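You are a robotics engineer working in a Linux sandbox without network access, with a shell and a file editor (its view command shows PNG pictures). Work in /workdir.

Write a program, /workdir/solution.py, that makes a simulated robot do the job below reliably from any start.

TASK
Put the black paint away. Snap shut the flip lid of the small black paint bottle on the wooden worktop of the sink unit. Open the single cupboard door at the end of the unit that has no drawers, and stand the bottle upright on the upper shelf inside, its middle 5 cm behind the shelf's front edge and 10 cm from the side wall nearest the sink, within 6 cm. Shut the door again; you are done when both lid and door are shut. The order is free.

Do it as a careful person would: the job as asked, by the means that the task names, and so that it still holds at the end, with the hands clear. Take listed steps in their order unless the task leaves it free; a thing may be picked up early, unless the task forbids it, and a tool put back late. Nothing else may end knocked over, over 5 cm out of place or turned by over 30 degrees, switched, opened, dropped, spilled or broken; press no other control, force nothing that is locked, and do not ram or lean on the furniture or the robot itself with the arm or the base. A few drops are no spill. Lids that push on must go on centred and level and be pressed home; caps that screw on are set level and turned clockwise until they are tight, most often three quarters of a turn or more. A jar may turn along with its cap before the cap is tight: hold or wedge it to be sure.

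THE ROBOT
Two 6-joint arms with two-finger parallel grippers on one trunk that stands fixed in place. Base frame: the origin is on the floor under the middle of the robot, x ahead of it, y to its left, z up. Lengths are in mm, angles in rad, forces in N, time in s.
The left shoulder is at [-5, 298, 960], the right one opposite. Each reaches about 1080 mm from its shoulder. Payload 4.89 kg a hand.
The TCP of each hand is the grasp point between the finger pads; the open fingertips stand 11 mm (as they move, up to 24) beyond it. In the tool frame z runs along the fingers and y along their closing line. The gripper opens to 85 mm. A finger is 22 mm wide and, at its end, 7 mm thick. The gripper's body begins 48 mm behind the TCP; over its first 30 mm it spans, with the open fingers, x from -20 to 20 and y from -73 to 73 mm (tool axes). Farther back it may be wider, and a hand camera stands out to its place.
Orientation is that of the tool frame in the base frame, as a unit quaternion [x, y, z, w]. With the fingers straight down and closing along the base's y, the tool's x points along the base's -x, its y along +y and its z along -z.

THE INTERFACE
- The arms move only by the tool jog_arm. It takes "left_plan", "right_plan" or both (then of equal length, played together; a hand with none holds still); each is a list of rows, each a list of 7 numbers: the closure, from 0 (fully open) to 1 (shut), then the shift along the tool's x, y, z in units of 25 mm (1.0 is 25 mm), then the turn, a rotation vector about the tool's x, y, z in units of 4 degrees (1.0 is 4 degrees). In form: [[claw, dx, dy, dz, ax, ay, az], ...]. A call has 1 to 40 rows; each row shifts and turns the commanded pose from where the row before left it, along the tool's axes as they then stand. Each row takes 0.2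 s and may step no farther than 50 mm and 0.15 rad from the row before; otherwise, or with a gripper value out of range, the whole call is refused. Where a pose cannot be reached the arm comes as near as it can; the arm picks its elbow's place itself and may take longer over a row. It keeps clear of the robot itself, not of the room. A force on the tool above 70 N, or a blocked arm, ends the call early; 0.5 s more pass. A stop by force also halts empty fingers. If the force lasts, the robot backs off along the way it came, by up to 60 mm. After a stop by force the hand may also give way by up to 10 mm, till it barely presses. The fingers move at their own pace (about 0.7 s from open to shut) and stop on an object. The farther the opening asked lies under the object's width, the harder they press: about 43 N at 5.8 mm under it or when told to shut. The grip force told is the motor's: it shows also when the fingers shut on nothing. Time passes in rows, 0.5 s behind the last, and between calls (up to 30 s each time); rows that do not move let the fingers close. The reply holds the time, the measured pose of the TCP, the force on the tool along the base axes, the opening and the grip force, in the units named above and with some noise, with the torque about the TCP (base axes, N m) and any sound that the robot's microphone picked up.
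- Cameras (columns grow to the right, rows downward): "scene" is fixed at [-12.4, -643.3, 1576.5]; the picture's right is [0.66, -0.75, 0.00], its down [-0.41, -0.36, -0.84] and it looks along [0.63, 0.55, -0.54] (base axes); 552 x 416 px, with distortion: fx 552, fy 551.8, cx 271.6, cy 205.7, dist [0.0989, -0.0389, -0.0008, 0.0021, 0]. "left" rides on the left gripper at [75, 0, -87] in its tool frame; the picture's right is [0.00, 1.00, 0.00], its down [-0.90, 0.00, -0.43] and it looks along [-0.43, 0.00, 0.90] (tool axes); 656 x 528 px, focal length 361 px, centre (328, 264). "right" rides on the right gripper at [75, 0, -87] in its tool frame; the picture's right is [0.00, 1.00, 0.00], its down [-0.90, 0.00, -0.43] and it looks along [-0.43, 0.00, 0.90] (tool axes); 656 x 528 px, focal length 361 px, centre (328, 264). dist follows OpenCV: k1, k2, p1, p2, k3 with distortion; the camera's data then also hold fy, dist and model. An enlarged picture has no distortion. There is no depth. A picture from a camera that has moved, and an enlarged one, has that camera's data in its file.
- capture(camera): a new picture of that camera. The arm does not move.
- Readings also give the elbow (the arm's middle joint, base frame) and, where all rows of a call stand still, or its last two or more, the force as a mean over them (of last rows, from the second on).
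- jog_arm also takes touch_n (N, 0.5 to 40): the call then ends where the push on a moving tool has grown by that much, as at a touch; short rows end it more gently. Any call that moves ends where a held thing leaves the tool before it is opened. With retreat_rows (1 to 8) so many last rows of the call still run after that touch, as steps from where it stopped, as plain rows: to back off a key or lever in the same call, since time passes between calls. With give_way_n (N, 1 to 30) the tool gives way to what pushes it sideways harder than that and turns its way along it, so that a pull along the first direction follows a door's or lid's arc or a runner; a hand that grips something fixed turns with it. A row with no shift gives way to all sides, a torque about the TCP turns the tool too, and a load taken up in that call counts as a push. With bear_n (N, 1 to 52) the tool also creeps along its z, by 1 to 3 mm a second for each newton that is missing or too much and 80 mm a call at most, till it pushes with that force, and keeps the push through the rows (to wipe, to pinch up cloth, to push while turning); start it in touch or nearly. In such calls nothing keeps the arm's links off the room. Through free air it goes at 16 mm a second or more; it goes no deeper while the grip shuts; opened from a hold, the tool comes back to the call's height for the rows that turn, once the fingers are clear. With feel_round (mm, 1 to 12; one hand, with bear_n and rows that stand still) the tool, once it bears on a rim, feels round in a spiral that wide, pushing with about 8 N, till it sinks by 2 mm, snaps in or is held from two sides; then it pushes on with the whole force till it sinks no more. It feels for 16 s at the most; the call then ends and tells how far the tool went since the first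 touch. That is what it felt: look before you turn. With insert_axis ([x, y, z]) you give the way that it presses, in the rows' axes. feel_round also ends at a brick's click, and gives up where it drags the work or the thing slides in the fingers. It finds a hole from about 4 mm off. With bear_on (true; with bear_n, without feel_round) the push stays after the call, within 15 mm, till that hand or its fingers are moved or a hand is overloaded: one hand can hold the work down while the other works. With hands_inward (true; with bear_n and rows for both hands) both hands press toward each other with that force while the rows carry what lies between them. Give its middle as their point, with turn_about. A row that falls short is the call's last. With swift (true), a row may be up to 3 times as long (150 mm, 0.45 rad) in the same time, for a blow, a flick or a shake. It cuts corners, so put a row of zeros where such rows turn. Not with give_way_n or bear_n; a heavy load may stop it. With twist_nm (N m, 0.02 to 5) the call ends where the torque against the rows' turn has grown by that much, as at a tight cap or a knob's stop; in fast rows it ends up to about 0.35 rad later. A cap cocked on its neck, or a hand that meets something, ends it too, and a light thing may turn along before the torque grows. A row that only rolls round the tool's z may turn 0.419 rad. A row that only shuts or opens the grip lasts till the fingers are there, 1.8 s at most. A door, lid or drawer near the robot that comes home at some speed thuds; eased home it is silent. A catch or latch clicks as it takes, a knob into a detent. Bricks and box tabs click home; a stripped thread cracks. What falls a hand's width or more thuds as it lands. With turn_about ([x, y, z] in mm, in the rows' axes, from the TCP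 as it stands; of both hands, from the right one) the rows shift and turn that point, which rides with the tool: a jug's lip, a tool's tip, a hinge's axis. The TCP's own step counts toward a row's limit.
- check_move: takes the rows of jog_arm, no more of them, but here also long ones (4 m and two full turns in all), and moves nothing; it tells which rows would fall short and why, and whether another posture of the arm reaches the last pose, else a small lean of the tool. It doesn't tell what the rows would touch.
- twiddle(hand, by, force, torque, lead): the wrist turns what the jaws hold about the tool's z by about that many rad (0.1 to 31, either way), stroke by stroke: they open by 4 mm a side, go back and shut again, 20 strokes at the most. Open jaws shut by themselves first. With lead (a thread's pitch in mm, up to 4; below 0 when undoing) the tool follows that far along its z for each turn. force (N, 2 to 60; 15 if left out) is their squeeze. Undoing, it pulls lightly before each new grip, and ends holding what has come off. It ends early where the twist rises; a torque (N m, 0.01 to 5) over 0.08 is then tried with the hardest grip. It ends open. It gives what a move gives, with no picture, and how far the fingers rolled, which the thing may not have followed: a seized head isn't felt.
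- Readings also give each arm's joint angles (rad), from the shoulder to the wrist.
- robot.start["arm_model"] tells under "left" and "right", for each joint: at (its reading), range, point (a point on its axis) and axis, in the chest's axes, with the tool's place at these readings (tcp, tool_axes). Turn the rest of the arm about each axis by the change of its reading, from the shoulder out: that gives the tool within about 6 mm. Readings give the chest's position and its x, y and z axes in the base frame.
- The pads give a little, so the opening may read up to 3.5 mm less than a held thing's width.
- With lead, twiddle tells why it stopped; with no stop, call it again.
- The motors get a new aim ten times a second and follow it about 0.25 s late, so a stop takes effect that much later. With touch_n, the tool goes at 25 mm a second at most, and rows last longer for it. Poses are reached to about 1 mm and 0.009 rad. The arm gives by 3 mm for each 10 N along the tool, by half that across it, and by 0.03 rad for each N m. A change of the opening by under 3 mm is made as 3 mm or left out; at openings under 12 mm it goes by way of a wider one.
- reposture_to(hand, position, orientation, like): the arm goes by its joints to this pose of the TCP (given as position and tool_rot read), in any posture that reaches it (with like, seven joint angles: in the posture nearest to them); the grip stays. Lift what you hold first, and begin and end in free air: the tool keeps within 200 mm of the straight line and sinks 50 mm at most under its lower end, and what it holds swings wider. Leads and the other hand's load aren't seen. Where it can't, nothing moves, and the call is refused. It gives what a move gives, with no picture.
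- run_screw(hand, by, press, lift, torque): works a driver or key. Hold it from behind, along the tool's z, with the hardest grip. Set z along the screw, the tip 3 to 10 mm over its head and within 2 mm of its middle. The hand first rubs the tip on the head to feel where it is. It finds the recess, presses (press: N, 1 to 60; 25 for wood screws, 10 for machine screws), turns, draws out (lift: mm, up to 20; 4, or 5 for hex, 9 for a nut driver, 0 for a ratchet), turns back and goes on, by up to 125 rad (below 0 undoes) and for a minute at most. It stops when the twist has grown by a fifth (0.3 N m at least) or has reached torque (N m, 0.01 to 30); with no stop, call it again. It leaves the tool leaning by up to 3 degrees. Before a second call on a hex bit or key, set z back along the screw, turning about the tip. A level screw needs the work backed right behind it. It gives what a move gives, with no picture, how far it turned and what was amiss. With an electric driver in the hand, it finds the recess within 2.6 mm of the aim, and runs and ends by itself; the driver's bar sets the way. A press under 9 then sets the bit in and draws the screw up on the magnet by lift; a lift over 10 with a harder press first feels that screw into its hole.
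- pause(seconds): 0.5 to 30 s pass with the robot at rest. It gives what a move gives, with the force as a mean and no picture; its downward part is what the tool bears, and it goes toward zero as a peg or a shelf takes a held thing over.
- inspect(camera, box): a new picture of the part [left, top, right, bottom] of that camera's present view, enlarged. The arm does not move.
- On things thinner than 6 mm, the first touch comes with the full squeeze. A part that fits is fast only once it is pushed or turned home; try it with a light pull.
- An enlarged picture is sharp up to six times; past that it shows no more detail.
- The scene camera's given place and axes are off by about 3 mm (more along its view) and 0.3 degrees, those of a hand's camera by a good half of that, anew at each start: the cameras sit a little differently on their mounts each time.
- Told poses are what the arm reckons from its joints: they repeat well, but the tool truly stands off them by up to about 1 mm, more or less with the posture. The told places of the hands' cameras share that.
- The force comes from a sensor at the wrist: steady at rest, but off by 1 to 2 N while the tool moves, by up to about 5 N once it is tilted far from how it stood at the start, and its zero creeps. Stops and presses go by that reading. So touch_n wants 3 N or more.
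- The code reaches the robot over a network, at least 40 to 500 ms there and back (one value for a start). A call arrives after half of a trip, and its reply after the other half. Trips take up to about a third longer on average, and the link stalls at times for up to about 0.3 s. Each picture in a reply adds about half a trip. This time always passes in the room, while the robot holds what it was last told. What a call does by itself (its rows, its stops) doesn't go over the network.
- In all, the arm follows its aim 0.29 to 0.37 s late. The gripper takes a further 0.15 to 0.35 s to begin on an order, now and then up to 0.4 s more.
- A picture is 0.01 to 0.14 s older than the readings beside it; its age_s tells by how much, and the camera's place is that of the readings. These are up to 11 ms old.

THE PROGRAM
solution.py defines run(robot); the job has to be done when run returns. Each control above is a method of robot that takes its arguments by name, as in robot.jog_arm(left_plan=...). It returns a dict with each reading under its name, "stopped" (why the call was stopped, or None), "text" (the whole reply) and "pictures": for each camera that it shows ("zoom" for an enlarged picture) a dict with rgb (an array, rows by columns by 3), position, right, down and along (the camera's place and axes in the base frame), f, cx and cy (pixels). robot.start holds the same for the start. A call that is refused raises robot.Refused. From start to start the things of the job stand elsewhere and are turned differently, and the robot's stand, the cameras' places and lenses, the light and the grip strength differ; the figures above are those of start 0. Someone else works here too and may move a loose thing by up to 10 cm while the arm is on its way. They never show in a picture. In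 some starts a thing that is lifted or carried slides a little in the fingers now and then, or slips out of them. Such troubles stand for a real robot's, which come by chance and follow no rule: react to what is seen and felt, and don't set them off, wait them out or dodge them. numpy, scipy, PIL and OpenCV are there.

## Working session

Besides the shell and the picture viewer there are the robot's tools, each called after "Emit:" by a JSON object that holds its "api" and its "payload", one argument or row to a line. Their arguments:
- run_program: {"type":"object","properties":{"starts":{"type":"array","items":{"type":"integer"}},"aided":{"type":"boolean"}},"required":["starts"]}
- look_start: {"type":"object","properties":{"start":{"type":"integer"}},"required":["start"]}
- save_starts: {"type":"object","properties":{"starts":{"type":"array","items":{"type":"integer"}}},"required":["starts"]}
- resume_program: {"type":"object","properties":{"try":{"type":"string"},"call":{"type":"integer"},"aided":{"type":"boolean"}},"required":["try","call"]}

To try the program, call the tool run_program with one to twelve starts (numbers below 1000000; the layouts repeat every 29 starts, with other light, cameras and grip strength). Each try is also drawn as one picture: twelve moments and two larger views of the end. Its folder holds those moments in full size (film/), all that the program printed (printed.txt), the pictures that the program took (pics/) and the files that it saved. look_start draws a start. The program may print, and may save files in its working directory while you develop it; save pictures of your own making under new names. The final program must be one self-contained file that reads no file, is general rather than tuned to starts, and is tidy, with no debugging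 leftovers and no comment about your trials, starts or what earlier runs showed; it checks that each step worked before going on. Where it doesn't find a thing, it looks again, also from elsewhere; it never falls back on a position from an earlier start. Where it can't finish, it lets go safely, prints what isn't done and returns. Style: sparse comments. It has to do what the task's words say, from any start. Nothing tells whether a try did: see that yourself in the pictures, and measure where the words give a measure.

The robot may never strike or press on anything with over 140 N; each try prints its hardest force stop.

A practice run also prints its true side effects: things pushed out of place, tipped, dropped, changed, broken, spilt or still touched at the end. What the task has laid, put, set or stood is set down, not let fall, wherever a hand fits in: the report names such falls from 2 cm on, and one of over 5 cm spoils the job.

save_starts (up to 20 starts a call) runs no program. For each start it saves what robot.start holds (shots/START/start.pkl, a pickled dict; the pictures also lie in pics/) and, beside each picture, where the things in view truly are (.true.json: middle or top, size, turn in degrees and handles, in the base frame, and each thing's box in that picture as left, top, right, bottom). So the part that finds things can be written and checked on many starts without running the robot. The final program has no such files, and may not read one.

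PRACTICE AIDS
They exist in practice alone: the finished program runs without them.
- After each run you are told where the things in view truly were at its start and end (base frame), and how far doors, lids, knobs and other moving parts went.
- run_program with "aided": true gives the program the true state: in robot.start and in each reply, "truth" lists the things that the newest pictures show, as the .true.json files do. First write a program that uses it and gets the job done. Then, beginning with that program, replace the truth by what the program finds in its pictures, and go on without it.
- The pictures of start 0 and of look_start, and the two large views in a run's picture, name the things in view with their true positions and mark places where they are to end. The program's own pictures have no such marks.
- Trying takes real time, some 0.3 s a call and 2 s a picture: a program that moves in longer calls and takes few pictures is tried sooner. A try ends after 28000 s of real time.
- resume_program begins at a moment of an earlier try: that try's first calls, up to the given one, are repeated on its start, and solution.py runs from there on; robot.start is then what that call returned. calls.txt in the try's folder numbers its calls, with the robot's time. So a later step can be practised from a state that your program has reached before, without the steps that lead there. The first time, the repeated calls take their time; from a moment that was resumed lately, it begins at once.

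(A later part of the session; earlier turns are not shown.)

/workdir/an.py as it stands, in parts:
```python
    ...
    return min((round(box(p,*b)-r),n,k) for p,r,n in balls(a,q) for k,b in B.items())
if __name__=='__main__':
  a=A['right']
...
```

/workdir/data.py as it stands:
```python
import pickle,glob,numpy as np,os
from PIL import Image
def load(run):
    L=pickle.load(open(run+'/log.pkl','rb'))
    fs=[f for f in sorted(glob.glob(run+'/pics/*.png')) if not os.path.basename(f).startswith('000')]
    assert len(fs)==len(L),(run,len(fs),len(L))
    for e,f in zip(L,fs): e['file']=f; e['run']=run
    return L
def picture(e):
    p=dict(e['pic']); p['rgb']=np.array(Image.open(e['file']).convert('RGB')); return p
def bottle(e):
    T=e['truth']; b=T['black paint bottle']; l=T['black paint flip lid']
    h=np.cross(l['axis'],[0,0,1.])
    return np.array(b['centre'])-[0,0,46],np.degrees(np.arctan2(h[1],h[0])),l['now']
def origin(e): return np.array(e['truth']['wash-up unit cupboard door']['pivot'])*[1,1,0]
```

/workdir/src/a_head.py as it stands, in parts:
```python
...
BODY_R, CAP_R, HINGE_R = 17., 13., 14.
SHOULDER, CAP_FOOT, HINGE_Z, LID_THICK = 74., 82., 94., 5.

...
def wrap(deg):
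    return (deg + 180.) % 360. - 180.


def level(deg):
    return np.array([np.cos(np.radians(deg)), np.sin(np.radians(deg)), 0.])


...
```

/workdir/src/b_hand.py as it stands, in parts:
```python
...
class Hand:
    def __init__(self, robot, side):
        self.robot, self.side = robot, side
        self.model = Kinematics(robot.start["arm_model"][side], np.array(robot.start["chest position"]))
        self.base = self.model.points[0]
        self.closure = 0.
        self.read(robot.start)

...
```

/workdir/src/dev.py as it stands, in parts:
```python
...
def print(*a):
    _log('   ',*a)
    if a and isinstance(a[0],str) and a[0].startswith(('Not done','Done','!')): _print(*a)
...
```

View /workdir/pics/a.png

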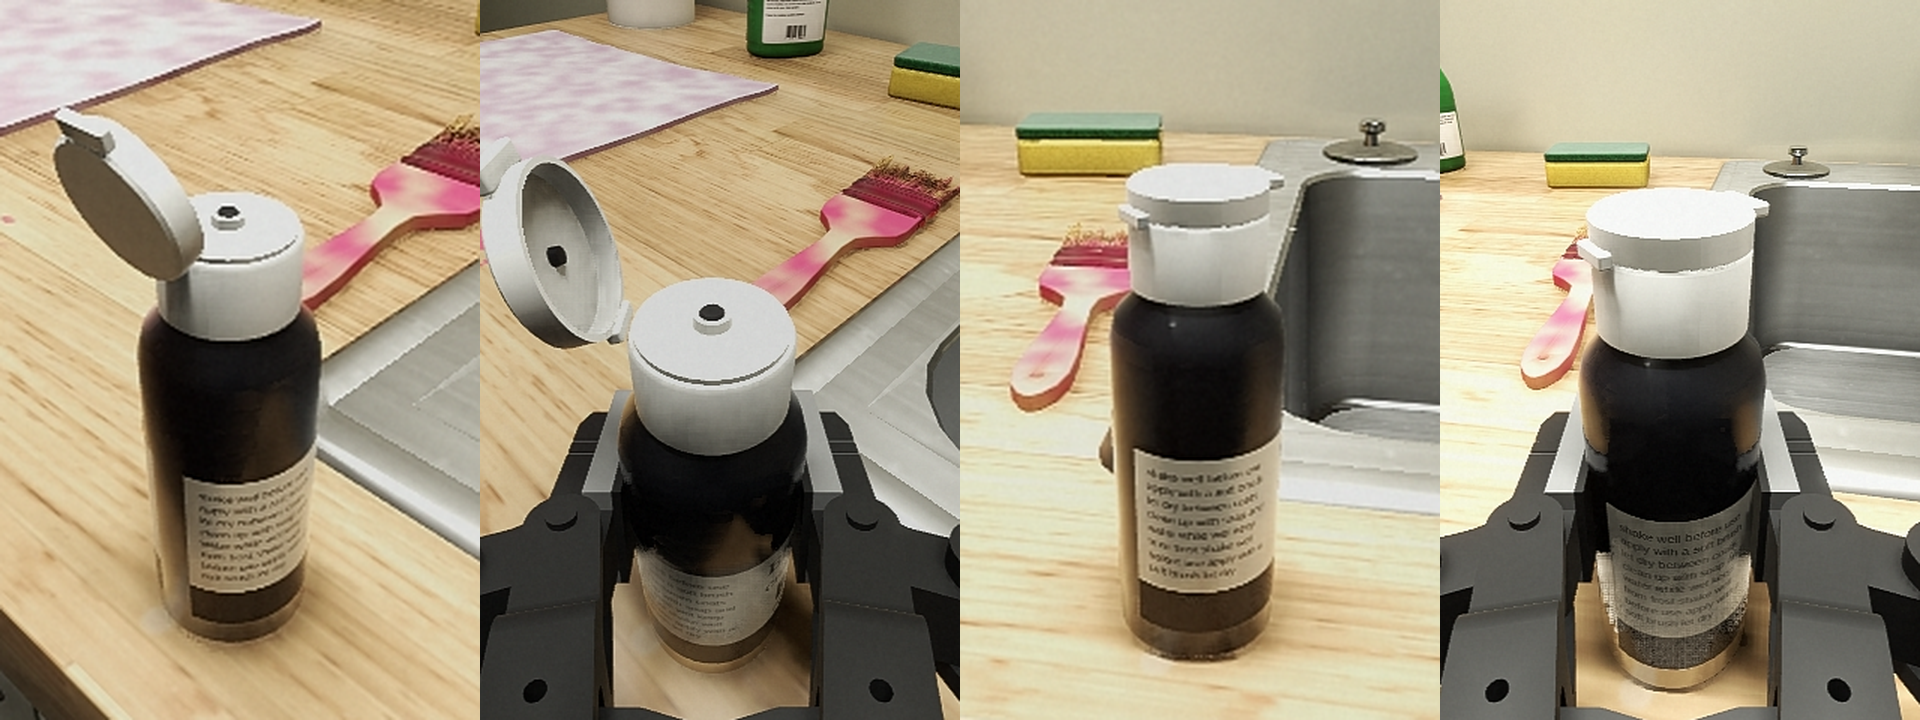

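```bash
cd /workdir; cat > src/c_vision.py <<'E'
def unit_vectors(v):
    return v / np.maximum(np.linalg.norm(v, axis=-1, keepdims=True), 1e-9)


def grid(*axes):
    return np.stack(np.meshgrid(*axes, indexing="ij"), -1).reshape(-1, len(axes))


def span(half, step):
    return np.arange(-half, half + step / 2., step)


class View:
    def __init__(self, picture):
        self.eye = np.array(picture["position"], float)
        self.axes = np.array([picture[key] for key in ("right", "down", "along")], float)
        self.focal = np.array([picture["f"], picture.get("fy", picture["f"])])
        self.centre = np.array([picture["cx"], picture["cy"]]) - 0.5
        self.dist = picture.get("dist")
        rgb = cv2.GaussianBlur(np.asarray(picture["rgb"])[..., :3].astype(np.float32) / 255., (0, 0), 1.)
        self.du, self.dv = (cv2.Sobel(rgb, cv2.CV_32F, *way, scale=0.125) for way in ((1, 0), (0, 1)))
        self.grey = rgb.mean(2)
        v, u = np.indices(self.grey.shape)
        across, down = np.abs(u - self.centre[0]) / self.focal[0], (v - self.centre[1]) / self.focal[1]
        fingers = (down > 0.11) & (across > 0.3) & (across < 0.4 + 1.6 * down) | (down > 0.6)
        self.open_grey = np.where(fingers, np.nan, self.grey).astype(np.float32)

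    def pixels(self, points):
        local = (points - self.eye) @ self.axes.T
        flat = local[..., :2] / np.maximum(local[..., 2:], 1.)
        if self.dist is not None:
            k1, k2, p1, p2, k3 = self.dist
            flat = np.clip(flat, -1.5, 1.5)
            a, b = flat[..., :1], flat[..., 1:]
            r2 = a * a + b * b
            flat = flat * (1. + r2 * (k1 + r2 * (k2 + r2 * k3)) + 2. * (p1 * b + p2 * a)) + r2 * [p2, p1]
        return flat * self.focal + self.centre

    @staticmethod
    def sample(image, pixels, outside):
        flat = np.clip(pixels, -9., 9999.).reshape(-1, 2).astype(np.float32)
        padded = np.pad(flat, ((0, -len(flat) % 1024), (0, 0))).reshape(-1, 1024, 2)
        values = cv2.remap(image, padded, None, cv2.INTER_LINEAR, borderValue=outside)
        return values.reshape(-1, *image.shape[2:])[:len(flat)].reshape(pixels.shape[:-1] + image.shape[2:])

    def brightness(self, points):
        """NaN outside the picture and behind the open fingers."""
        return self.sample(self.open_grey, self.pixels(points), np.nan)

    def edge(self, points, tangents, faint=0.012):
        """0 to 1: how clearly the picture has an edge along each tangent."""
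        at = self.pixels(points)
        way = unit_vectors(self.pixels(points + 0.5 * tangents) - at).astype(np.float32)
        du, dv = self.sample(self.du, at, 0.), self.sample(self.dv, at, 0.)
        across = np.linalg.norm(du * way[..., 1:] - dv * way[..., :1], axis=-1)
        along = np.linalg.norm(du * way[..., :1] + dv * way[..., 1:], axis=-1)
        return np.maximum(across - 2. * along, 0.) / (across + 1.7 * faint)


def facing(view, feet, axes):
    """For bottles (n, 3): foot, axis, way to the camera and sideways, each (n, 1, 3)."""
    axes = np.broadcast_to(axes, feet.shape)
    side = unit_vectors(np.cross(axes, view.eye - feet))
    return feet[:, None], axes[:, None], np.cross(side, axes)[:, None], side[:, None]


def on_bottle(frame, spots):
    """Points for rows of (height, radius, degrees round from the camera's side)."""
    foot, axis, front, side = frame
    height, radius, turn = spots[:, :1], spots[:, 1:2], np.radians(spots[:, 2:])
    return foot + height * axis + radius * (np.cos(turn) * front + np.sin(turn) * side)


def bottle_contrast(view, feet, axes=Z):
    """How much darker the upper body is than both the cap and what lies beside it."""
    frame = facing(view, feet, axes)

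    def shade(*spots):
        return np.log(view.brightness(on_bottle(frame, grid(*spots))) + 0.05)

    body = shade([56., 64., 72.], [BODY_R], [-40., 0., 40.])
    dark = 0.5 * (body.mean(1) + body.max(1))
    cap = shade([86., 91.], [CAP_R], [-35., 0., 35.]).mean(1)
    left, right = (shade([50., 60., 70.], [BODY_R + 6.], [turn]).mean(1) for turn in (-88., 88.))
    lower = shade([8., 22., 36.], [BODY_R + 7.], [-88., 88.]).mean(1)
    beside = (left + right + np.fmax(lower, np.minimum(left, right))) / 3.
    return np.nan_to_num(0.6 * np.minimum(cap, beside) + 0.4 * np.minimum(cap, np.minimum(left, right)) - dark)


def bottle_outline(view, feet, axes=Z, lowest=0.):
    """How well the cap, the flanks, the label and the foot lie on edges."""
    frame = _, axis, front, side = facing(view, feet, axes)
    rings = [(CAP_FOOT, CAP_R, 70., 5.), (LABEL[1], BODY_R, 55., 14.), (LABEL[0], BODY_R, 50., 25.),
             (0.5, BODY_R - 0.5, 50., 12.5)]
    spots = np.vstack([grid([h], [r], span(half, step)) for h, r, half, step in rings if h >= lowest])
    turn = np.radians(spots[:, 2:])
    round_edges = view.edge(on_bottle(frame, spots), np.cos(turn) * side - np.sin(turn) * front, 0.04)
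    spots = np.vstack([grid(np.arange(max(lowest, 6.), SHOULDER, 5.), [BODY_R], [-82., 82.]),
                       grid([85., 87., 89., 91., 93.], [CAP_R], [-83., 83.])])
    return np.hstack([round_edges, view.edge(on_bottle(frame, spots), axis, 0.025)]).mean(1)


def lid_outline(view, foot, hinges, angles):
    """How well the lid's rims lie on edges, for hinge bearings and lid angles in degrees."""
    hinges, angles = (np.radians(v)[:, None, None] for v in np.broadcast_arrays(hinges, angles))
    back = np.cos(hinges) * X + np.sin(hinges) * Y
    along = np.sin(angles) * Z - np.cos(angles) * back
    normal = np.cos(angles) * Z + np.sin(angles) * back
    side = np.cross(normal, along)
    turn = np.radians(np.arange(-155., 156., 10.))[:, None]
    out = np.cos(turn) * along + np.sin(turn) * side
    tangent = np.cos(turn) * side - np.sin(turn) * along
    total = weight = 0.
    for lift, sign in ((0., -1.), (LID_THICK, 1.)):
        points = foot + HINGE_Z * Z + HINGE_R * (back + along) + lift * normal + CAP_R * out
        sight = unit_vectors(view.eye - points)
        seen = (sign * (sight * normal).sum(-1) > 0.) | ((sight * out).sum(-1) > 0.)
        length = seen * np.linalg.norm(np.cross(tangent, sight), axis=-1)
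        total = total + (length * view.edge(points, tangent)).sum(1)
        weight = weight + length.sum(1)
    return total / (weight + 8.)


def climb(score, start, halves, steps, rounds=2):
    """Best point of a grid round start, and of ever finer grids round that."""
    best, halves, steps = np.array(start, float), np.array(halves, float), np.array(steps, float)
    for _ in range(rounds):
        trials = best + grid(*(span(half, step) for half, step in zip(halves, steps)))
        scores = score(trials)
        best = trials[np.argmax(scores)]
        halves, steps = np.minimum(halves, steps), steps / 2.
    return best, float(scores.max())


E
sed -i 's/^SHOULDER, CAP_FOOT, HINGE_Z, LID_THICK = .*/&\nLABEL = 13., 48./' src/a_head.py
cat src/a_head.py src/b_hand.py src/c_vision.py > v.py; cat > t1.py <<'E'
from data import *
from v import *
np.set_printoptions(precision=2,suppress=True,linewidth=200)
runs=sorted(glob.glob('runs/007*'))
hs=np.arange(-4,104,.5); acc=[];accr=[]; rs=np.arange(10,20,.25); acc2=[];acc3=[]
for r in runs:
    L=load(r)
    for e in (L[-9],):
        V=View(picture(e)); ft,h,a=bottle(e)
        ft2,s=climb(lambda t:bottle_outline(V,t),ft,(4,4,0),(1,1,1),3)
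        fr=facing(V,ft2[None],Z)
        def ring(r): return [V.edge(on_bottle(fr,grid([z],[r],[-20,-10,0,10,20])),fr[3],0.05).mean() for z in hs]
        acc.append(ring(17)); accr.append(ring(13))
        acc2.append([V.edge(on_bottle(fr,grid([55,60,65,70],[x],[-83,83])),fr[1],.05).mean() for x in rs])
        acc3.append([V.edge(on_bottle(fr,grid([86,88,90,92],[x],[-83,83])),fr[1],.05).mean() for x in rs])
        print(ft2-ft,round(s,2),end='; ')
def pk(x,a):
    a=np.mean(a,0); return [(float(x[i]),round(float(a[i]),2)) for i in range(1,len(a)-1) if a[i]>a[i-1] and a[i]>a[i+1] and a[i]>.15]
print();print(pk(hs,acc),pk(hs,accr),pk(rs,acc2),pk(rs,acc3),sep='\n')
E
python3 t1.py
```

```text
[-3.5  0.5  0. ] 0.4; [2.5 0.5 0. ] 0.48; [-3.   1.5  0. ] 0.46; [-3.   -0.25  0.  ] 0.44; [-4.25  1.    0.  ] 0.43; [0.   2.75 0.  ] 0.46; [-1.5   2.75  0.  ] 0.4; [ 0.   -1.25  0.  ] 0.47; [-3.25  0.    0.  ] 0.34; [3.25 0.   0.  ] 0.3; [ 0.25 -1.5   0.  ] 0.44; [ 0.   -1.75  0.  ] 0.43; 
[(2.0, 0.46), (11.0, 0.16), (21.0, 0.43), (24.5, 0.17), (26.5, 0.15), (30.0, 0.19), (31.5, 0.16), (35.0, 0.15), (36.5, 0.17), (39.5, 0.16), (41.5, 0.16), (43.0, 0.16), (44.5, 0.16), (46.5, 0.19), (47.5, 0.17), (49.5, 0.16), (53.0, 0.51), (83.5, 0.5), (97.0, 0.41), (101.0, 0.52)]
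[(-2.0, 0.51), (7.0, 0.19), (17.5, 0.5), (21.5, 0.19), (24.5, 0.15), (26.5, 0.16), (30.0, 0.17), (32.0, 0.17), (33.5, 0.18), (37.0, 0.18), (38.5, 0.17), (40.0, 0.18), (41.5, 0.16), (43.5, 0.16), (45.0, 0.24), (47.0, 0.19), (50.5, 0.54), (82.0, 0.53), (95.5, 0.43), (100.0, 0.51)]
[(16.75, 0.62)]
[(12.5, 0.28)]
```

```bash
cd /workdir; sed -i 's/^LABEL = .*/LABEL = 19., 51./' src/a_head.py; cat src/a_head.py src/b_hand.py src/c_vision.py > v.py; sed -i 's/(4,4,0),(1,1,1),3/(5,4,4),(1,1,1),3/; s/print(ft2-ft,round(s,2),end=.; .)/D.append(ft2-ft)/; s/^runs=/D=[];runs=/; s/for e in (L\[-9\],)/for e in (L[-9],L[5])/' t1.py; echo "print(np.mean(D,0),np.std(D,0))" >> t1.py; python3 t1.py
```

```text
[(-1.0, 0.38), (8.0, 0.19), (19.0, 0.5), (22.5, 0.16), (41.5, 0.16), (43.0, 0.15), (45.0, 0.16), (52.0, 0.5), (84.0, 0.39), (97.5, 0.32), (102.0, 0.32)]
[(4.0, 0.18), (15.0, 0.43), (24.5, 0.15), (30.0, 0.17), (37.0, 0.16), (39.0, 0.16), (40.5, 0.17), (42.0, 0.15), (44.0, 0.16), (49.0, 0.44), (82.0, 0.55), (96.5, 0.4), (98.0, 0.15), (101.0, 0.33)]
[(17.0, 0.64)]
[(13.0, 0.26)]
[ 2.43  1.48 -2.46] [1.93 1.94 0.94]
```

```bash
cd /workdir; cat > t1.py <<'E'
from data import *
from v import *
np.set_printoptions(precision=1,suppress=True,linewidth=200)
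runs=sorted(glob.glob('runs/00[67]*')); out={}
for r in runs:
    L=load(r); o=r.startswith('runs/007')
    for k,e in (('flat',L[-8-o]),('p15',L[4+o]),('p35',L[3+o])):
        V=View(picture(e)); ft,h,a=bottle(e); fr=facing(V,ft[None],Z); row=[]
        for z0,rr in ((0,16.5),(19,17),(51,17),(82,13)):
            hs=z0+span(7,.25); row.append(hs[np.argmax([V.edge(on_bottle(fr,grid([z],[rr],span(30,5))),fr[3],0.1).mean() for z in hs])])
        out.setdefault(k,[]).append(row)
for k,v in out.items(): print(k,np.median(v,0),np.std(v,0))
E
python3 t1.py
```

```text
flat [ 0.8 20.5 52.4 81.4] [1.7 1.4 1.2 1. ]
p15 [ 1.  20.2 51.9 81.2] [2.2 2.1 1.6 1.3]
p35 [ 5.1 19.4 51.6 81.4] [3.6 3.2 2.8 2.1]
```

```bash
cd /workdir; sed -i 's/^LABEL = .*/LABEL = 20., 52./; s/74., 82., 94., 5./74., 81.3, 94., 6./' src/a_head.py; sed -i 's/for lift, sign in ((0., -1.)/for lift, sign in ((1., -1.)/; s/(0.5, BODY_R - 0.5, 50., 12.5)/(0.8, BODY_R - 0.5, 50., 12.5)/' src/c_vision.py
cat > src/d_find.py <<'E'
def find_standing(view, centre, halves):
    """Foot of the bottle standing within halves (x, y) of centre, at its height; else None."""
    feet = centre + grid(span(halves[0], 4.), span(halves[1], 4.), [0.])
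    contrast = bottle_contrast(view, feet)
    best, best_score = None, 0.
    for _ in range(3):
        top = np.argmax(contrast)
        if contrast[top] < MIN_CONTRAST:
            break
        foot, outline = climb(lambda f: bottle_outline(view, f) + 0.1 * bottle_contrast(view, f),
                              feet[top], (12., 6., 0.), (1.5, 1., 1.), 3)
        if outline > best_score:
            best, best_score = foot, outline
        contrast[np.linalg.norm(feet - feet[top], axis=1) < 25.] = 0.
    return best, best_score, float(bottle_contrast(view, best[None])[0]) if best is not None else 0


def settle(view, foot):
    """The foot as this camera sees it, which takes up the error of its mount."""
    return climb(lambda f: bottle_outline(view, f, lowest=45.), foot, (4., 4., 4.), (1., 1., 1.), 3)[0]


def read_lid(sights, angles=(110.,)):
    """Hinge bearing, lid angle and fit from (view, foot) pairs."""
    trials = grid(np.arange(0., 360., 3.), angles)
    scores = np.mean([lid_outline(view, settle(view, foot), *trials.T) for view, foot in sights], 0)
    top=np.argmax(scores)
    return (*trials[top], scores.max(), scores[np.abs(wrap(trials[:,0]-trials[top,0]))>25].max())


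MIN_CONTRAST = 0.3
E
cat src/a_head.py src/b_hand.py src/c_vision.py src/d_find.py > v.py; cat > t2.py <<'E'
from data import *
from v import *
import time
np.set_printoptions(precision=1,suppress=True,linewidth=200)
runs=sorted(glob.glob('runs/00[67]*'))
for r in runs:
    L=load(r); o=r.startswith('runs/007'); s=r[5:]
    e=L[1+o]; V=View(picture(e)); ft,h,a=bottle(e); O=origin(e); t=time.process_time()
    f,sc,c=find_standing(V,O+[130,-520,910],(170,330)); s+=f' {(f-ft)[:2]} {sc:.2f} {c:.1f} {time.process_time()-t:.1f}s'
    S=[]
    for e in L[2+o:5+o]:
        V=View(picture(e)); f,sc,c=find_standing(V,ft,(100,100)); S.append((V,f))
        l=read_lid(S[-1:]); s+=f' | {(f-ft)[:2]} {sc:.2f} {c:.1f} h{wrap(l[0]-h):4.0f} {l[2]:.2f}/{l[3]:.2f}'
    l=read_lid(S[:2]); s+=f' || {wrap(l[0]-h):4.0f} {l[2]:.2f}/{l[3]:.2f} |hand'
    for e in L[5+o:]:
        ft,h,a=bottle(e)
        if e['cam']=='right' and a>105 and e['last']['right_gripper_width']<40:
            l=read_lid([(View(picture(e)),ft)]); s+=f' {wrap(l[0]-h):.0f} {l[2]:.2f}/{l[3]:.2f}'
    print(s)
E
python3 t2.py
```

```text
006_start10 [0.1 0.5] 0.65 1.3 0.0s | [ 1.6 -0.5] 0.58 1.0 h -68 0.17/0.17 | [1.  1.2] 0.52 1.1 h -89 0.19/0.12 | [10.9 12. ] 0.38 1.6 h  16 0.17/0.15 ||  -77 0.15/0.13 |hand -96 0.26/0.15 -12 0.15/0.11 -4 0.15/0.12
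006_start11 [-1.8  3. ] 0.57 1.3 0.1s | [-0.5  2. ] 0.36 0.6 h-176 0.14/0.10 | [-2.4  1.5] 0.56 0.8 h  10 0.17/0.14 | [ 9.5 11. ] 0.41 1.7 h-125 0.11/0.07 ||   13 0.14/0.08 |hand 11 0.20/0.12 -4 0.16/0.13
006_start15 [3.6 1.2] 0.69 1.4 0.1s | [ 1.6 -1.5] 0.57 0.8 h   0 0.50/0.13 | [5.1 6.8] 0.50 1.5 h   6 0.30/0.16 | [ 1.8 -2. ] 0.66 1.3 h   0 0.48/0.13 ||    3 0.35/0.13 |hand 2 0.37/0.09 -7 0.27/0.12 -2 0.15/0.13 -3 0.19/0.13
006_start16 [0.9 1.2] 0.59 1.3 0.0s | [0.6 1.8] 0.56 1.0 h 138 0.16/0.15 | [-1.1  1. ] 0.59 1.1 h   0 0.34/0.16 | [0.2 2. ] 0.67 1.3 h  -9 0.29/0.21 ||    0 0.23/0.15 |hand -4 0.26/0.15 -7 0.23/0.13
006_start3 [0.9 1.2] 0.55 1.0 0.1s | [0.2 0.2] 0.44 0.7 h  15 0.15/0.13 | [-0.9 -1. ] 0.55 1.0 h  99 0.22/0.20 | [-1.2 -0.8] 0.62 1.2 h -12 0.24/0.13 ||   12 0.16/0.13 |hand 6 0.12/0.10 138 0.23/0.18
006_start4 [2.  2.8] 0.68 1.5 0.1s | [1.2 1.2] 0.58 1.0 h   4 0.26/0.14 | [1.8 1.2] 0.66 1.1 h -17 0.17/0.17 | [4.2 6. ] 0.42 1.5 h  -8 0.27/0.11 ||    7 0.19/0.14 |hand 8 0.18/0.15 -140 0.09/0.08 13 0.16/0.09 -3 0.17/0.15
006_start7 [2.5 0.2] 0.68 1.5 0.1s | [2. 0.] 0.58 1.0 h   1 0.17/0.14 | [1.4 1.2] 0.63 1.1 h   1 0.41/0.18 | [ 7.1 -3. ] 0.43 1.5 h  -5 0.50/0.17 ||    1 0.29/0.14 |hand -4 0.30/0.14 -3 0.17/0.13 -3 0.17/0.13
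006_start8 [-0.6 -0.8] 0.69 1.3 0.0s | [-0.2 -0.8] 0.58 0.7 h  -2 0.22/0.13 | [0.2 0. ] 0.60 0.9 h-113 0.20/0.15 | [10.2 11.8] 0.37 1.6 h  -5 0.19/0.08 ||    4 0.15/0.14 |hand -19 0.18/0.12 -163 0.11/0.08 15 0.18/0.11 -5 0.15/0.11
007_start0 [-1.2  2.2] 0.52 0.8 0.1s | [-0.9  1.8] 0.48 0.8 h  15 0.15/0.13 | [-2.6  0.5] 0.54 1.0 h   9 0.17/0.15 | [8.  9.2] 0.37 1.6 h  18 0.16/0.10 ||    9 0.16/0.10 |hand 10 0.12/0.10 46 0.16/0.15
007_start1 [ 3.4 -0.8] 0.51 0.8 0.1s | [ 1.2 -0.2] 0.50 0.7 h  15 0.15/0.11 | [2.  1.2] 0.52 1.0 h   9 0.20/0.14 | [13.4 10.2] 0.37 1.5 h -12 0.25/0.19 ||    9 0.16/0.10 |hand -107 0.12/0.11 136 0.18/0.17
007_start11 [-1.8  3. ] 0.57 1.3 0.1s | [0.2 2.2] 0.37 0.6 h   1 0.15/0.13 | [-2.   1.5] 0.56 0.9 h  19 0.19/0.14 | [2.  5.8] 0.42 1.6 h  -5 0.22/0.20 ||    7 0.14/0.08 |hand 14 0.21/0.10 -46 0.15/0.14
007_start12 [-0.6  0.5] 0.58 0.9 0.1s | [-1.2  0.5] 0.48 0.7 h  14 0.14/0.10 | [-0.1  0.8] 0.54 0.9 h   8 0.18/0.16 | [ 9.9 10.5] 0.38 1.5 h  32 0.11/0.07 ||   14 0.16/0.11 |hand -64 0.11/0.11 -4 0.17/0.13
007_start13 [0.6 2.8] 0.47 1.0 0.1s | [-0.1  2.5] 0.48 0.9 h  -9 0.16/0.15 | [-1.2  1. ] 0.47 0.9 h -12 0.16/0.11 | [7.2 9.5] 0.31 1.2 h -45 0.14/0.13 ||  -12 0.15/0.10 |hand -20 0.12/0.09 -4 0.21/0.15
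007_start14 [0.5 3. ] 0.52 0.9 0.1s | [7.2 1. ] 0.39 1.4 h  -7 0.15/0.13 | [-0.5  2.8] 0.51 0.9 h  11 0.22/0.14 | [3.5 7.8] 0.38 1.4 h -13 0.24/0.12 ||   11 0.17/0.10 |hand 6 0.18/0.12 -21 0.16/0.13
007_start17 [-1.6  2. ] 0.60 1.2 0.1s | [0.5 2.5] 0.58 1.0 h -17 0.19/0.15 | [-1.1  1. ] 0.46 0.8 h  -5 0.18/0.15 | [-1.1  1.2] 0.55 0.9 h  -5 0.14/0.05 ||  -11 0.15/0.11 |hand 27 0.09/0.08 15 0.16/0.11 -3 0.16/0.13
007_start18 [ 1.  -1.2] 0.68 1.4 0.1s | [ 0.1 -2. ] 0.56 1.0 h   2 0.26/0.14 | [1.4 0. ] 0.64 1.1 h  23 0.17/0.17 | [-0.1 -2.2] 0.68 1.3 h  -1 0.62/0.20 ||    2 0.19/0.14 |hand 1 0.36/0.13 -18 0.16/0.13 -4 0.15/0.12
007_start2 [-1.6  0.8] 0.57 1.2 0.1s | [0.1 0.8] 0.54 0.8 h -24 0.17/0.14 | [-0.1 -0.5] 0.39 0.7 h  12 0.13/0.11 | [-0.9 -1.2] 0.52 0.9 h  -0 0.15/0.07 ||   -6 0.11/0.11 |hand 142 0.08/0.08 -4 0.12/0.12
007_start5 [-1.6 -0.2] 0.55 1.0 0.1s | [-2.   0.2] 0.48 0.9 h -16 0.14/0.12 | [-0.9 -2.8] 0.49 1.0 h -10 0.14/0.12 | [7.6 7.8] 0.30 1.2 h   2 0.17/0.11 ||  -10 0.13/0.08 |hand -18 0.11/0.11 45 0.26/0.18
007_start6 [1.9 0. ] 0.67 1.4 0.1s | [ 1.6 -1. ] 0.58 0.8 h   2 0.30/0.18 | [ 1.8 -1. ] 0.55 0.8 h-103 0.19/0.17 | [ 9.4 11. ] 0.40 1.6 h -10 0.13/0.11 ||    2 0.18/0.17 |hand -7 0.16/0.14 -154 0.12/0.11 -4 0.17/0.15
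007_start9 [ 1.1 -1. ] 0.63 1.3 0.1s | [ 0.1 -1.2] 0.48 0.7 h   5 0.12/0.12 | [ 2. -1.] 0.62 0.9 h  17 0.21/0.15 | [6.4 2.8] 0.44 1.7 h  11 0.37/0.17 ||   -4 0.15/0.12 |hand 18 0.14/0.13
```

```bash
cd /workdir; cat > ov.py <<'E'
from data import *
from v import *
def lidpts(foot,h,a):
    back=level(h); a=np.radians(a); al=np.sin(a)*Z-np.cos(a)*back; n=np.cos(a)*Z+np.sin(a)*back; s=np.cross(n,al); t=np.radians(np.arange(0,360,15))[:,None]
    return np.vstack([foot+HINGE_Z*Z+HINGE_R*(back+al)+l*n+CAP_R*(np.cos(t)*al+np.sin(t)*s) for l in(1,LID_THICK)])
def crop(e,foot,h,a,size=330,half=42):
    p=picture(e); V=View(p); c=V.pixels(foot+95*Z); r=half*V.focal[0]/np.linalg.norm(foot+95*Z-V.eye); k=size/(2*r)
    im=cv2.warpAffine(p['rgb'],np.array([[k,0,k*(r-c[0])],[0,k,k*(r-c[1])]]),(size,size),flags=cv2.INTER_CUBIC)
    fr=facing(V,foot[None],Z)
    for P,col in((lidpts(foot,h,a),(255,0,0)),(on_bottle(fr,np.vstack([grid([CAP_FOOT],[13],span(70,20)),grid([60,70],[17],[-82,82])]))[0],(0,200,0))):
        for q in (V.pixels(P)-c+r)*k: cv2.circle(im,(int(q[0]),int(q[1])),1,col,-1)
    return im
def sheet(ims,cols=6):
    while len(ims)%cols: ims.append(ims[0]*0)
    Image.fromarray(np.vstack([np.hstack(ims[i:i+cols]) for i in range(0,len(ims),cols)])).save('pics/a.png')
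if __name__=='__main__':
    ims=[]
    for r in('runs/007_start2','runs/007_start13','runs/007_start6'):
        L=load(r)
        for e in L[3:9]:
            ft,h,a=bottle(e); f=settle(View(picture(e)),ft); print((f-ft).round(1),end=''); ims.append(crop(e,f,h,a,300))
    sheet(ims)
E
python3 ov.py
```

```text
[ 2.   0.  -4.8][-0.5 -0.8 -0.2][ 0.8  0.8 -2.5][ 0.2  1.  -0.2][-0.5 -0.2  0. ][-0.5  0.  -0.2][-2.2  3.   4.2][-2.   0.2  1.8][-2.  -0.2  0. ][-2.2  2.2  1.5][-3.  -0.8  0.2][-2.8 -0.5 -0.2][ 1.5 -0.8  0.5][ 1.8 -0.8 -0.5][ 2.8  0.5 -1. ][-0.5 -1.   2. ][-1.  -0.8  1. ][ 0.8 -2.5  1.2]
```

View /workdir/pics/a.png

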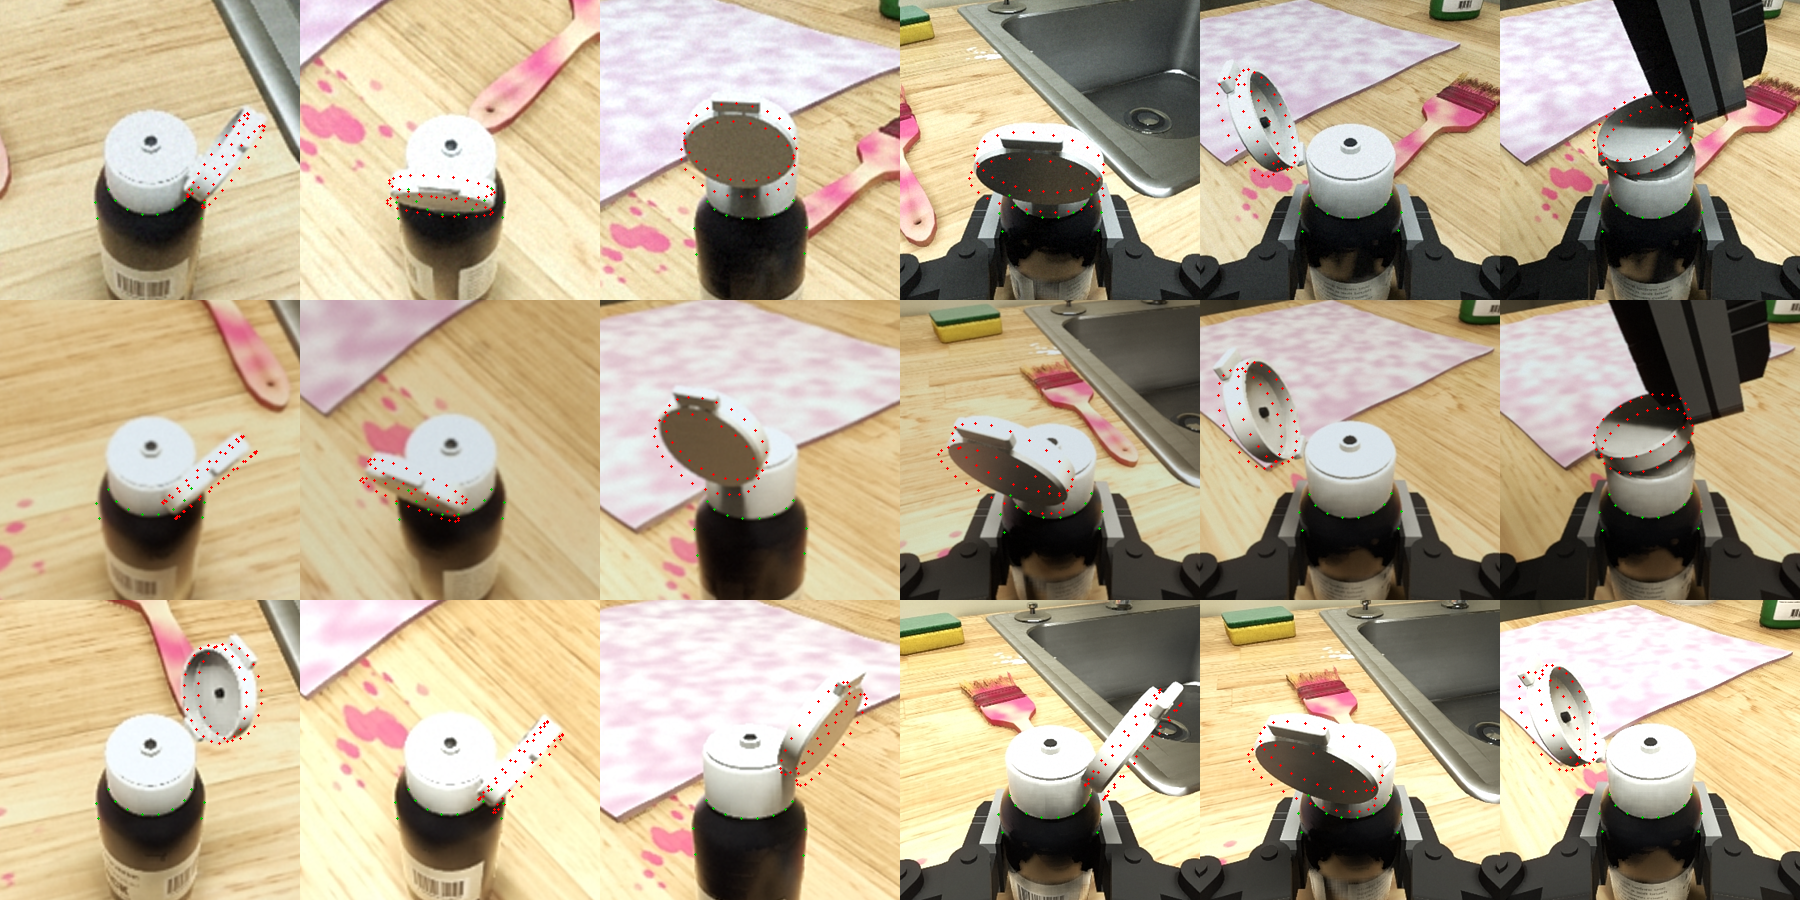

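```bash
cd /workdir; cat > t3.py <<'E'
from data import *
from v import *
from scipy.optimize import minimize
np.set_printoptions(precision=2,suppress=True,linewidth=200)
S=[]
for r in sorted(glob.glob('runs/00[67]*')):
    L=load(r); o=r.startswith('runs/007')
    for e in L[2+o:]:
        ft,h,a=bottle(e)
        if e['cam']=='right' and a>105:
            V=View(picture(e)); S.append((V,settle(V,ft),h))
print(len(S))
def sc(p,V,foot,h):
    hr,hz,c,l0,l1,rad=p; a=np.radians(110); back=level(h); al=np.sin(a)*Z-np.cos(a)*back; n=np.cos(a)*Z+np.sin(a)*back; s=np.cross(n,al)
    t=np.radians(np.arange(-155.,156.,10))[:,None]; out=np.cos(t)*al+np.sin(t)*s; tg=np.cos(t)*s-np.sin(t)*al; T=W=0
    for l,sg in((l0,-1),(l1,1)):
        P=foot+hz*Z+hr*back+c*al+l*n+rad*out; si=unit_vectors(V.eye-P); seen=(sg*si@n>0)|((si*out).sum(-1)>0)
        T+=(seen*V.edge(P,tg)).sum(); W+=seen.sum()
    return T/W
f=lambda x:-np.mean([sc((14,94,*x),*s) for s in S])
for x0 in([14,0,5,13],[14.5,-.5,4.5,13]):
    r=minimize(f,x0,method='Nelder-Mead',options=dict(initial_simplex=np.vstack([x0,x0+.6*np.eye(4)]),xatol=.05,fatol=1e-3)); print(r.x,r.fun)
E
python3 t3.py
```

```text
110
[14.25 -0.69  4.56 12.28] -0.47461259071139444
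[14.28 -0.71  4.56 12.27] -0.47456555676334927
```

```bash
cd /workdir && ls && cat src/a_head.py src/b_hand.py
```

```text
an.py
data.py
exp.py
geo.py
kin.py
lib0.py
mont.py
ov.py
pics
runs
shots
solution.py
src
start0
summ.py
t1.py
t2.py
t3.py
v.py
"""Snap the black paint's lid shut, stand the bottle in the end cupboard and shut the door."""
import cv2
import numpy as np
from scipy.spatial.transform import Rotation

X, Y, Z = np.eye(3)

# The unit, in its own frame: origin on the floor under the door's hinge, x inward, y to the left.
TOP, TOP_UNDER, OVERHANG, TOP_END = 910., 870., 42., 15.
BAR = np.array([-38., -464., 728.])
BAR_WIDTH, DOOR_THICK, DOOR_TOP, DOOR_WIDTH = 12., 18., 867., 499.
SHELF_Z, SHELF_FRONT, SIDE_WALL = 520., 42., -478.

# The bottle, with heights over its foot.
BODY_R, CAP_R, HINGE_R = 17., 13., 14.
SHOULDER, CAP_FOOT, HINGE_Z, LID_THICK = 74., 81.3, 94., 6.
LABEL = 20., 52.

TIP = 24.
RIGHT_POSTURE = [0.1, 0., 0., 1.8, 0., -1.6, 0.]


class Failed(Exception):
    pass


def wrap(deg):
    return (deg + 180.) % 360. - 180.


def level(deg):
    return np.array([np.cos(np.radians(deg)), np.sin(np.radians(deg)), 0.])


def bearing(v):
    return float(np.degrees(np.arctan2(v[1], v[0])))


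def spin(deg, axis=Z):
    return Rotation.from_rotvec(np.radians(deg) * np.asarray(axis)).as_matrix()


def attitude(heading, pitch, roll=0.):
    """Fingers along heading, pitch degrees under level; at roll 0 the camera is on top."""
    flat = np.column_stack([Z, -Y, X])
    return spin(heading) @ spin(pitch, Y) @ flat @ spin(roll)


class Kinematics:
    JOINTS = [0, 1, 3, 4, 5, 6]

    def __init__(self, model, chest):
        self.at, self.range, self.points, self.axes = (
            np.array(model[key], float)[self.JOINTS] for key in ("at", "range", "point", "axis"))
        self.points += chest
        self.axes /= np.linalg.norm(self.axes, axis=1)[:, None]
        self.tcp = np.array(model["tcp"]) + chest
        self.tool = np.array(model["tool_axes"]).T

    def forward(self, q):
        rot, shift, points, axes = np.eye(3), np.zeros(3), [], []
        for point, axis, turn in zip(self.points, self.axes, q - self.at):
            points.append(rot @ point + shift)
            axes.append(rot @ axis)
            step = cv2.Rodrigues(axis * turn)[0]
            shift = rot @ (point - step @ point) + shift
            rot = rot @ step
        return rot @ self.tcp + shift, rot @ self.tool, np.array(points), np.array(axes)

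    def solve(self, p, rot, q):
        """Joint angles near q for the pose, or None if it needs a straight elbow or wrist."""
        q = np.array(q, float)
        for _ in range(50):
            tcp, tool, points, axes = self.forward(q)
            error = np.r_[(p - tcp) / 300., cv2.Rodrigues(rot @ tool.T)[0].ravel()]
            if np.linalg.norm(error) < 1e-3:
                return q if q[2] > 0.25 and abs(np.sin(q[4])) > 0.4 else None
            jac = np.vstack([np.cross(axes, tcp - points).T / 300., axes.T])
            step = jac.T @ np.linalg.solve(jac @ jac.T + 1e-3 * np.eye(6), error)
            q = np.clip(q + step * min(1., 0.3 / np.abs(step).max()), *self.range.T)
        return None


class Hand:
    def __init__(self, robot, side):
        self.robot, self.side = robot, side
        self.model = Kinematics(robot.start["arm_model"][side], np.array(robot.start["chest position"]))
        self.base = self.model.points[0]
        self.closure = 0.
        self.read(robot.start)

    def read(self, reply):
        self.p = np.array(reply[self.side + "_position"], float)
        self.rot = Rotation.from_quat(reply[self.side + "_tool_rot"]).as_matrix()
        self.force = np.array(reply[self.side + "_contact_force"], float)
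        self.width = reply[self.side + "_gripper_width"]
        self.q = np.array(reply[self.side + "_joint angles"])[Kinematics.JOINTS]
        self.stopped = reply["stopped"]
        self.clicked = "click" in reply["text"].lower()
        self.aim = self.p, self.rot

    def send(self, rows, **options):
        self.read(self.robot.jog_arm(**{self.side + "_plan": rows}, **options))

    def follow(self, poses, step=45., turn=0.13, loaded=False, **options):
        """Run through the poses; False if stopped. Under load the aim and the TCP differ."""
        p, rot = self.aim
        rows = []
        for goal, goal_rot in poses:
            twist = Rotation.from_matrix(rot.T @ goal_rot).as_rotvec()
            count = int(max(np.linalg.norm(goal - p) / step, np.linalg.norm(twist) / turn)) + 1
            for _ in range(count):
                shift = rot.T @ (goal - p) / count / 25.
                rows.append([float(v) for v in (self.closure, *shift, *np.degrees(twist / count) / 4.)])
                rot = rot @ Rotation.from_rotvec(twist / count).as_matrix()
            p = goal
        for first in range(0, len(rows), 40):
            self.send(rows[first:first + 40], **options)
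            if self.stopped:
                return False
        if loaded:
            self.aim = p, rot
        return True

    def go(self, *poses, **options):
        """Move through free air and make sure of arriving."""
        if not self.follow(poses, **options):
            raise Failed(f"the {self.side} hand was stopped: {self.stopped}")
        goal, goal_rot = poses[-1]
        for allowed in (1.5, 8.):
            twist = Rotation.from_matrix(self.rot.T @ goal_rot).magnitude()
            miss = max(np.linalg.norm(goal - self.p), 80. * twist)
            if miss < allowed:
                return
            if allowed < 8. and miss < 40.:
                self.follow(poses[-1:], step=15.)
        raise Failed(f"the {self.side} hand does not get to {np.round(goal)}")

    def opening(self, width):
        self.closure = float(np.clip(1. - width / 85., 0., 1.))

    def grip(self, width):
        aim = self.aim
        self.opening(width)
        self.send([[self.closure] + [0.] * 6])
        if not self.stopped:
            self.aim = aim
        return self.width

    def reposture(self, p, rot, like):
        self.read(self.robot.reposture_to(
            hand=self.side, position=[float(v) for v in p], like=like,
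            orientation=Rotation.from_matrix(rot).as_quat().tolist()))

    def reaches(self, p, rot):
        return self.model.solve(p, rot, self.q) is not None

    def look(self):
        return View(self.robot.capture(camera=self.side)["pictures"][self.side])


class Unit:
    def __init__(self, origin, yaw):
        self.origin, self.yaw, self.rot = origin, yaw, spin(yaw)

    def at(self, x, y, z):
        return self.origin + self.rot @ np.array([x, y, z], float)

    def local(self, p):
        return (p - self.origin) @ self.rot

    def swung(self, deg, p, rot):
        """A pose on the shut door, given in the unit's frame, with the door open by deg."""
        turn = self.rot @ spin(-deg)
        return self.origin + turn @ p, turn @ rot
```

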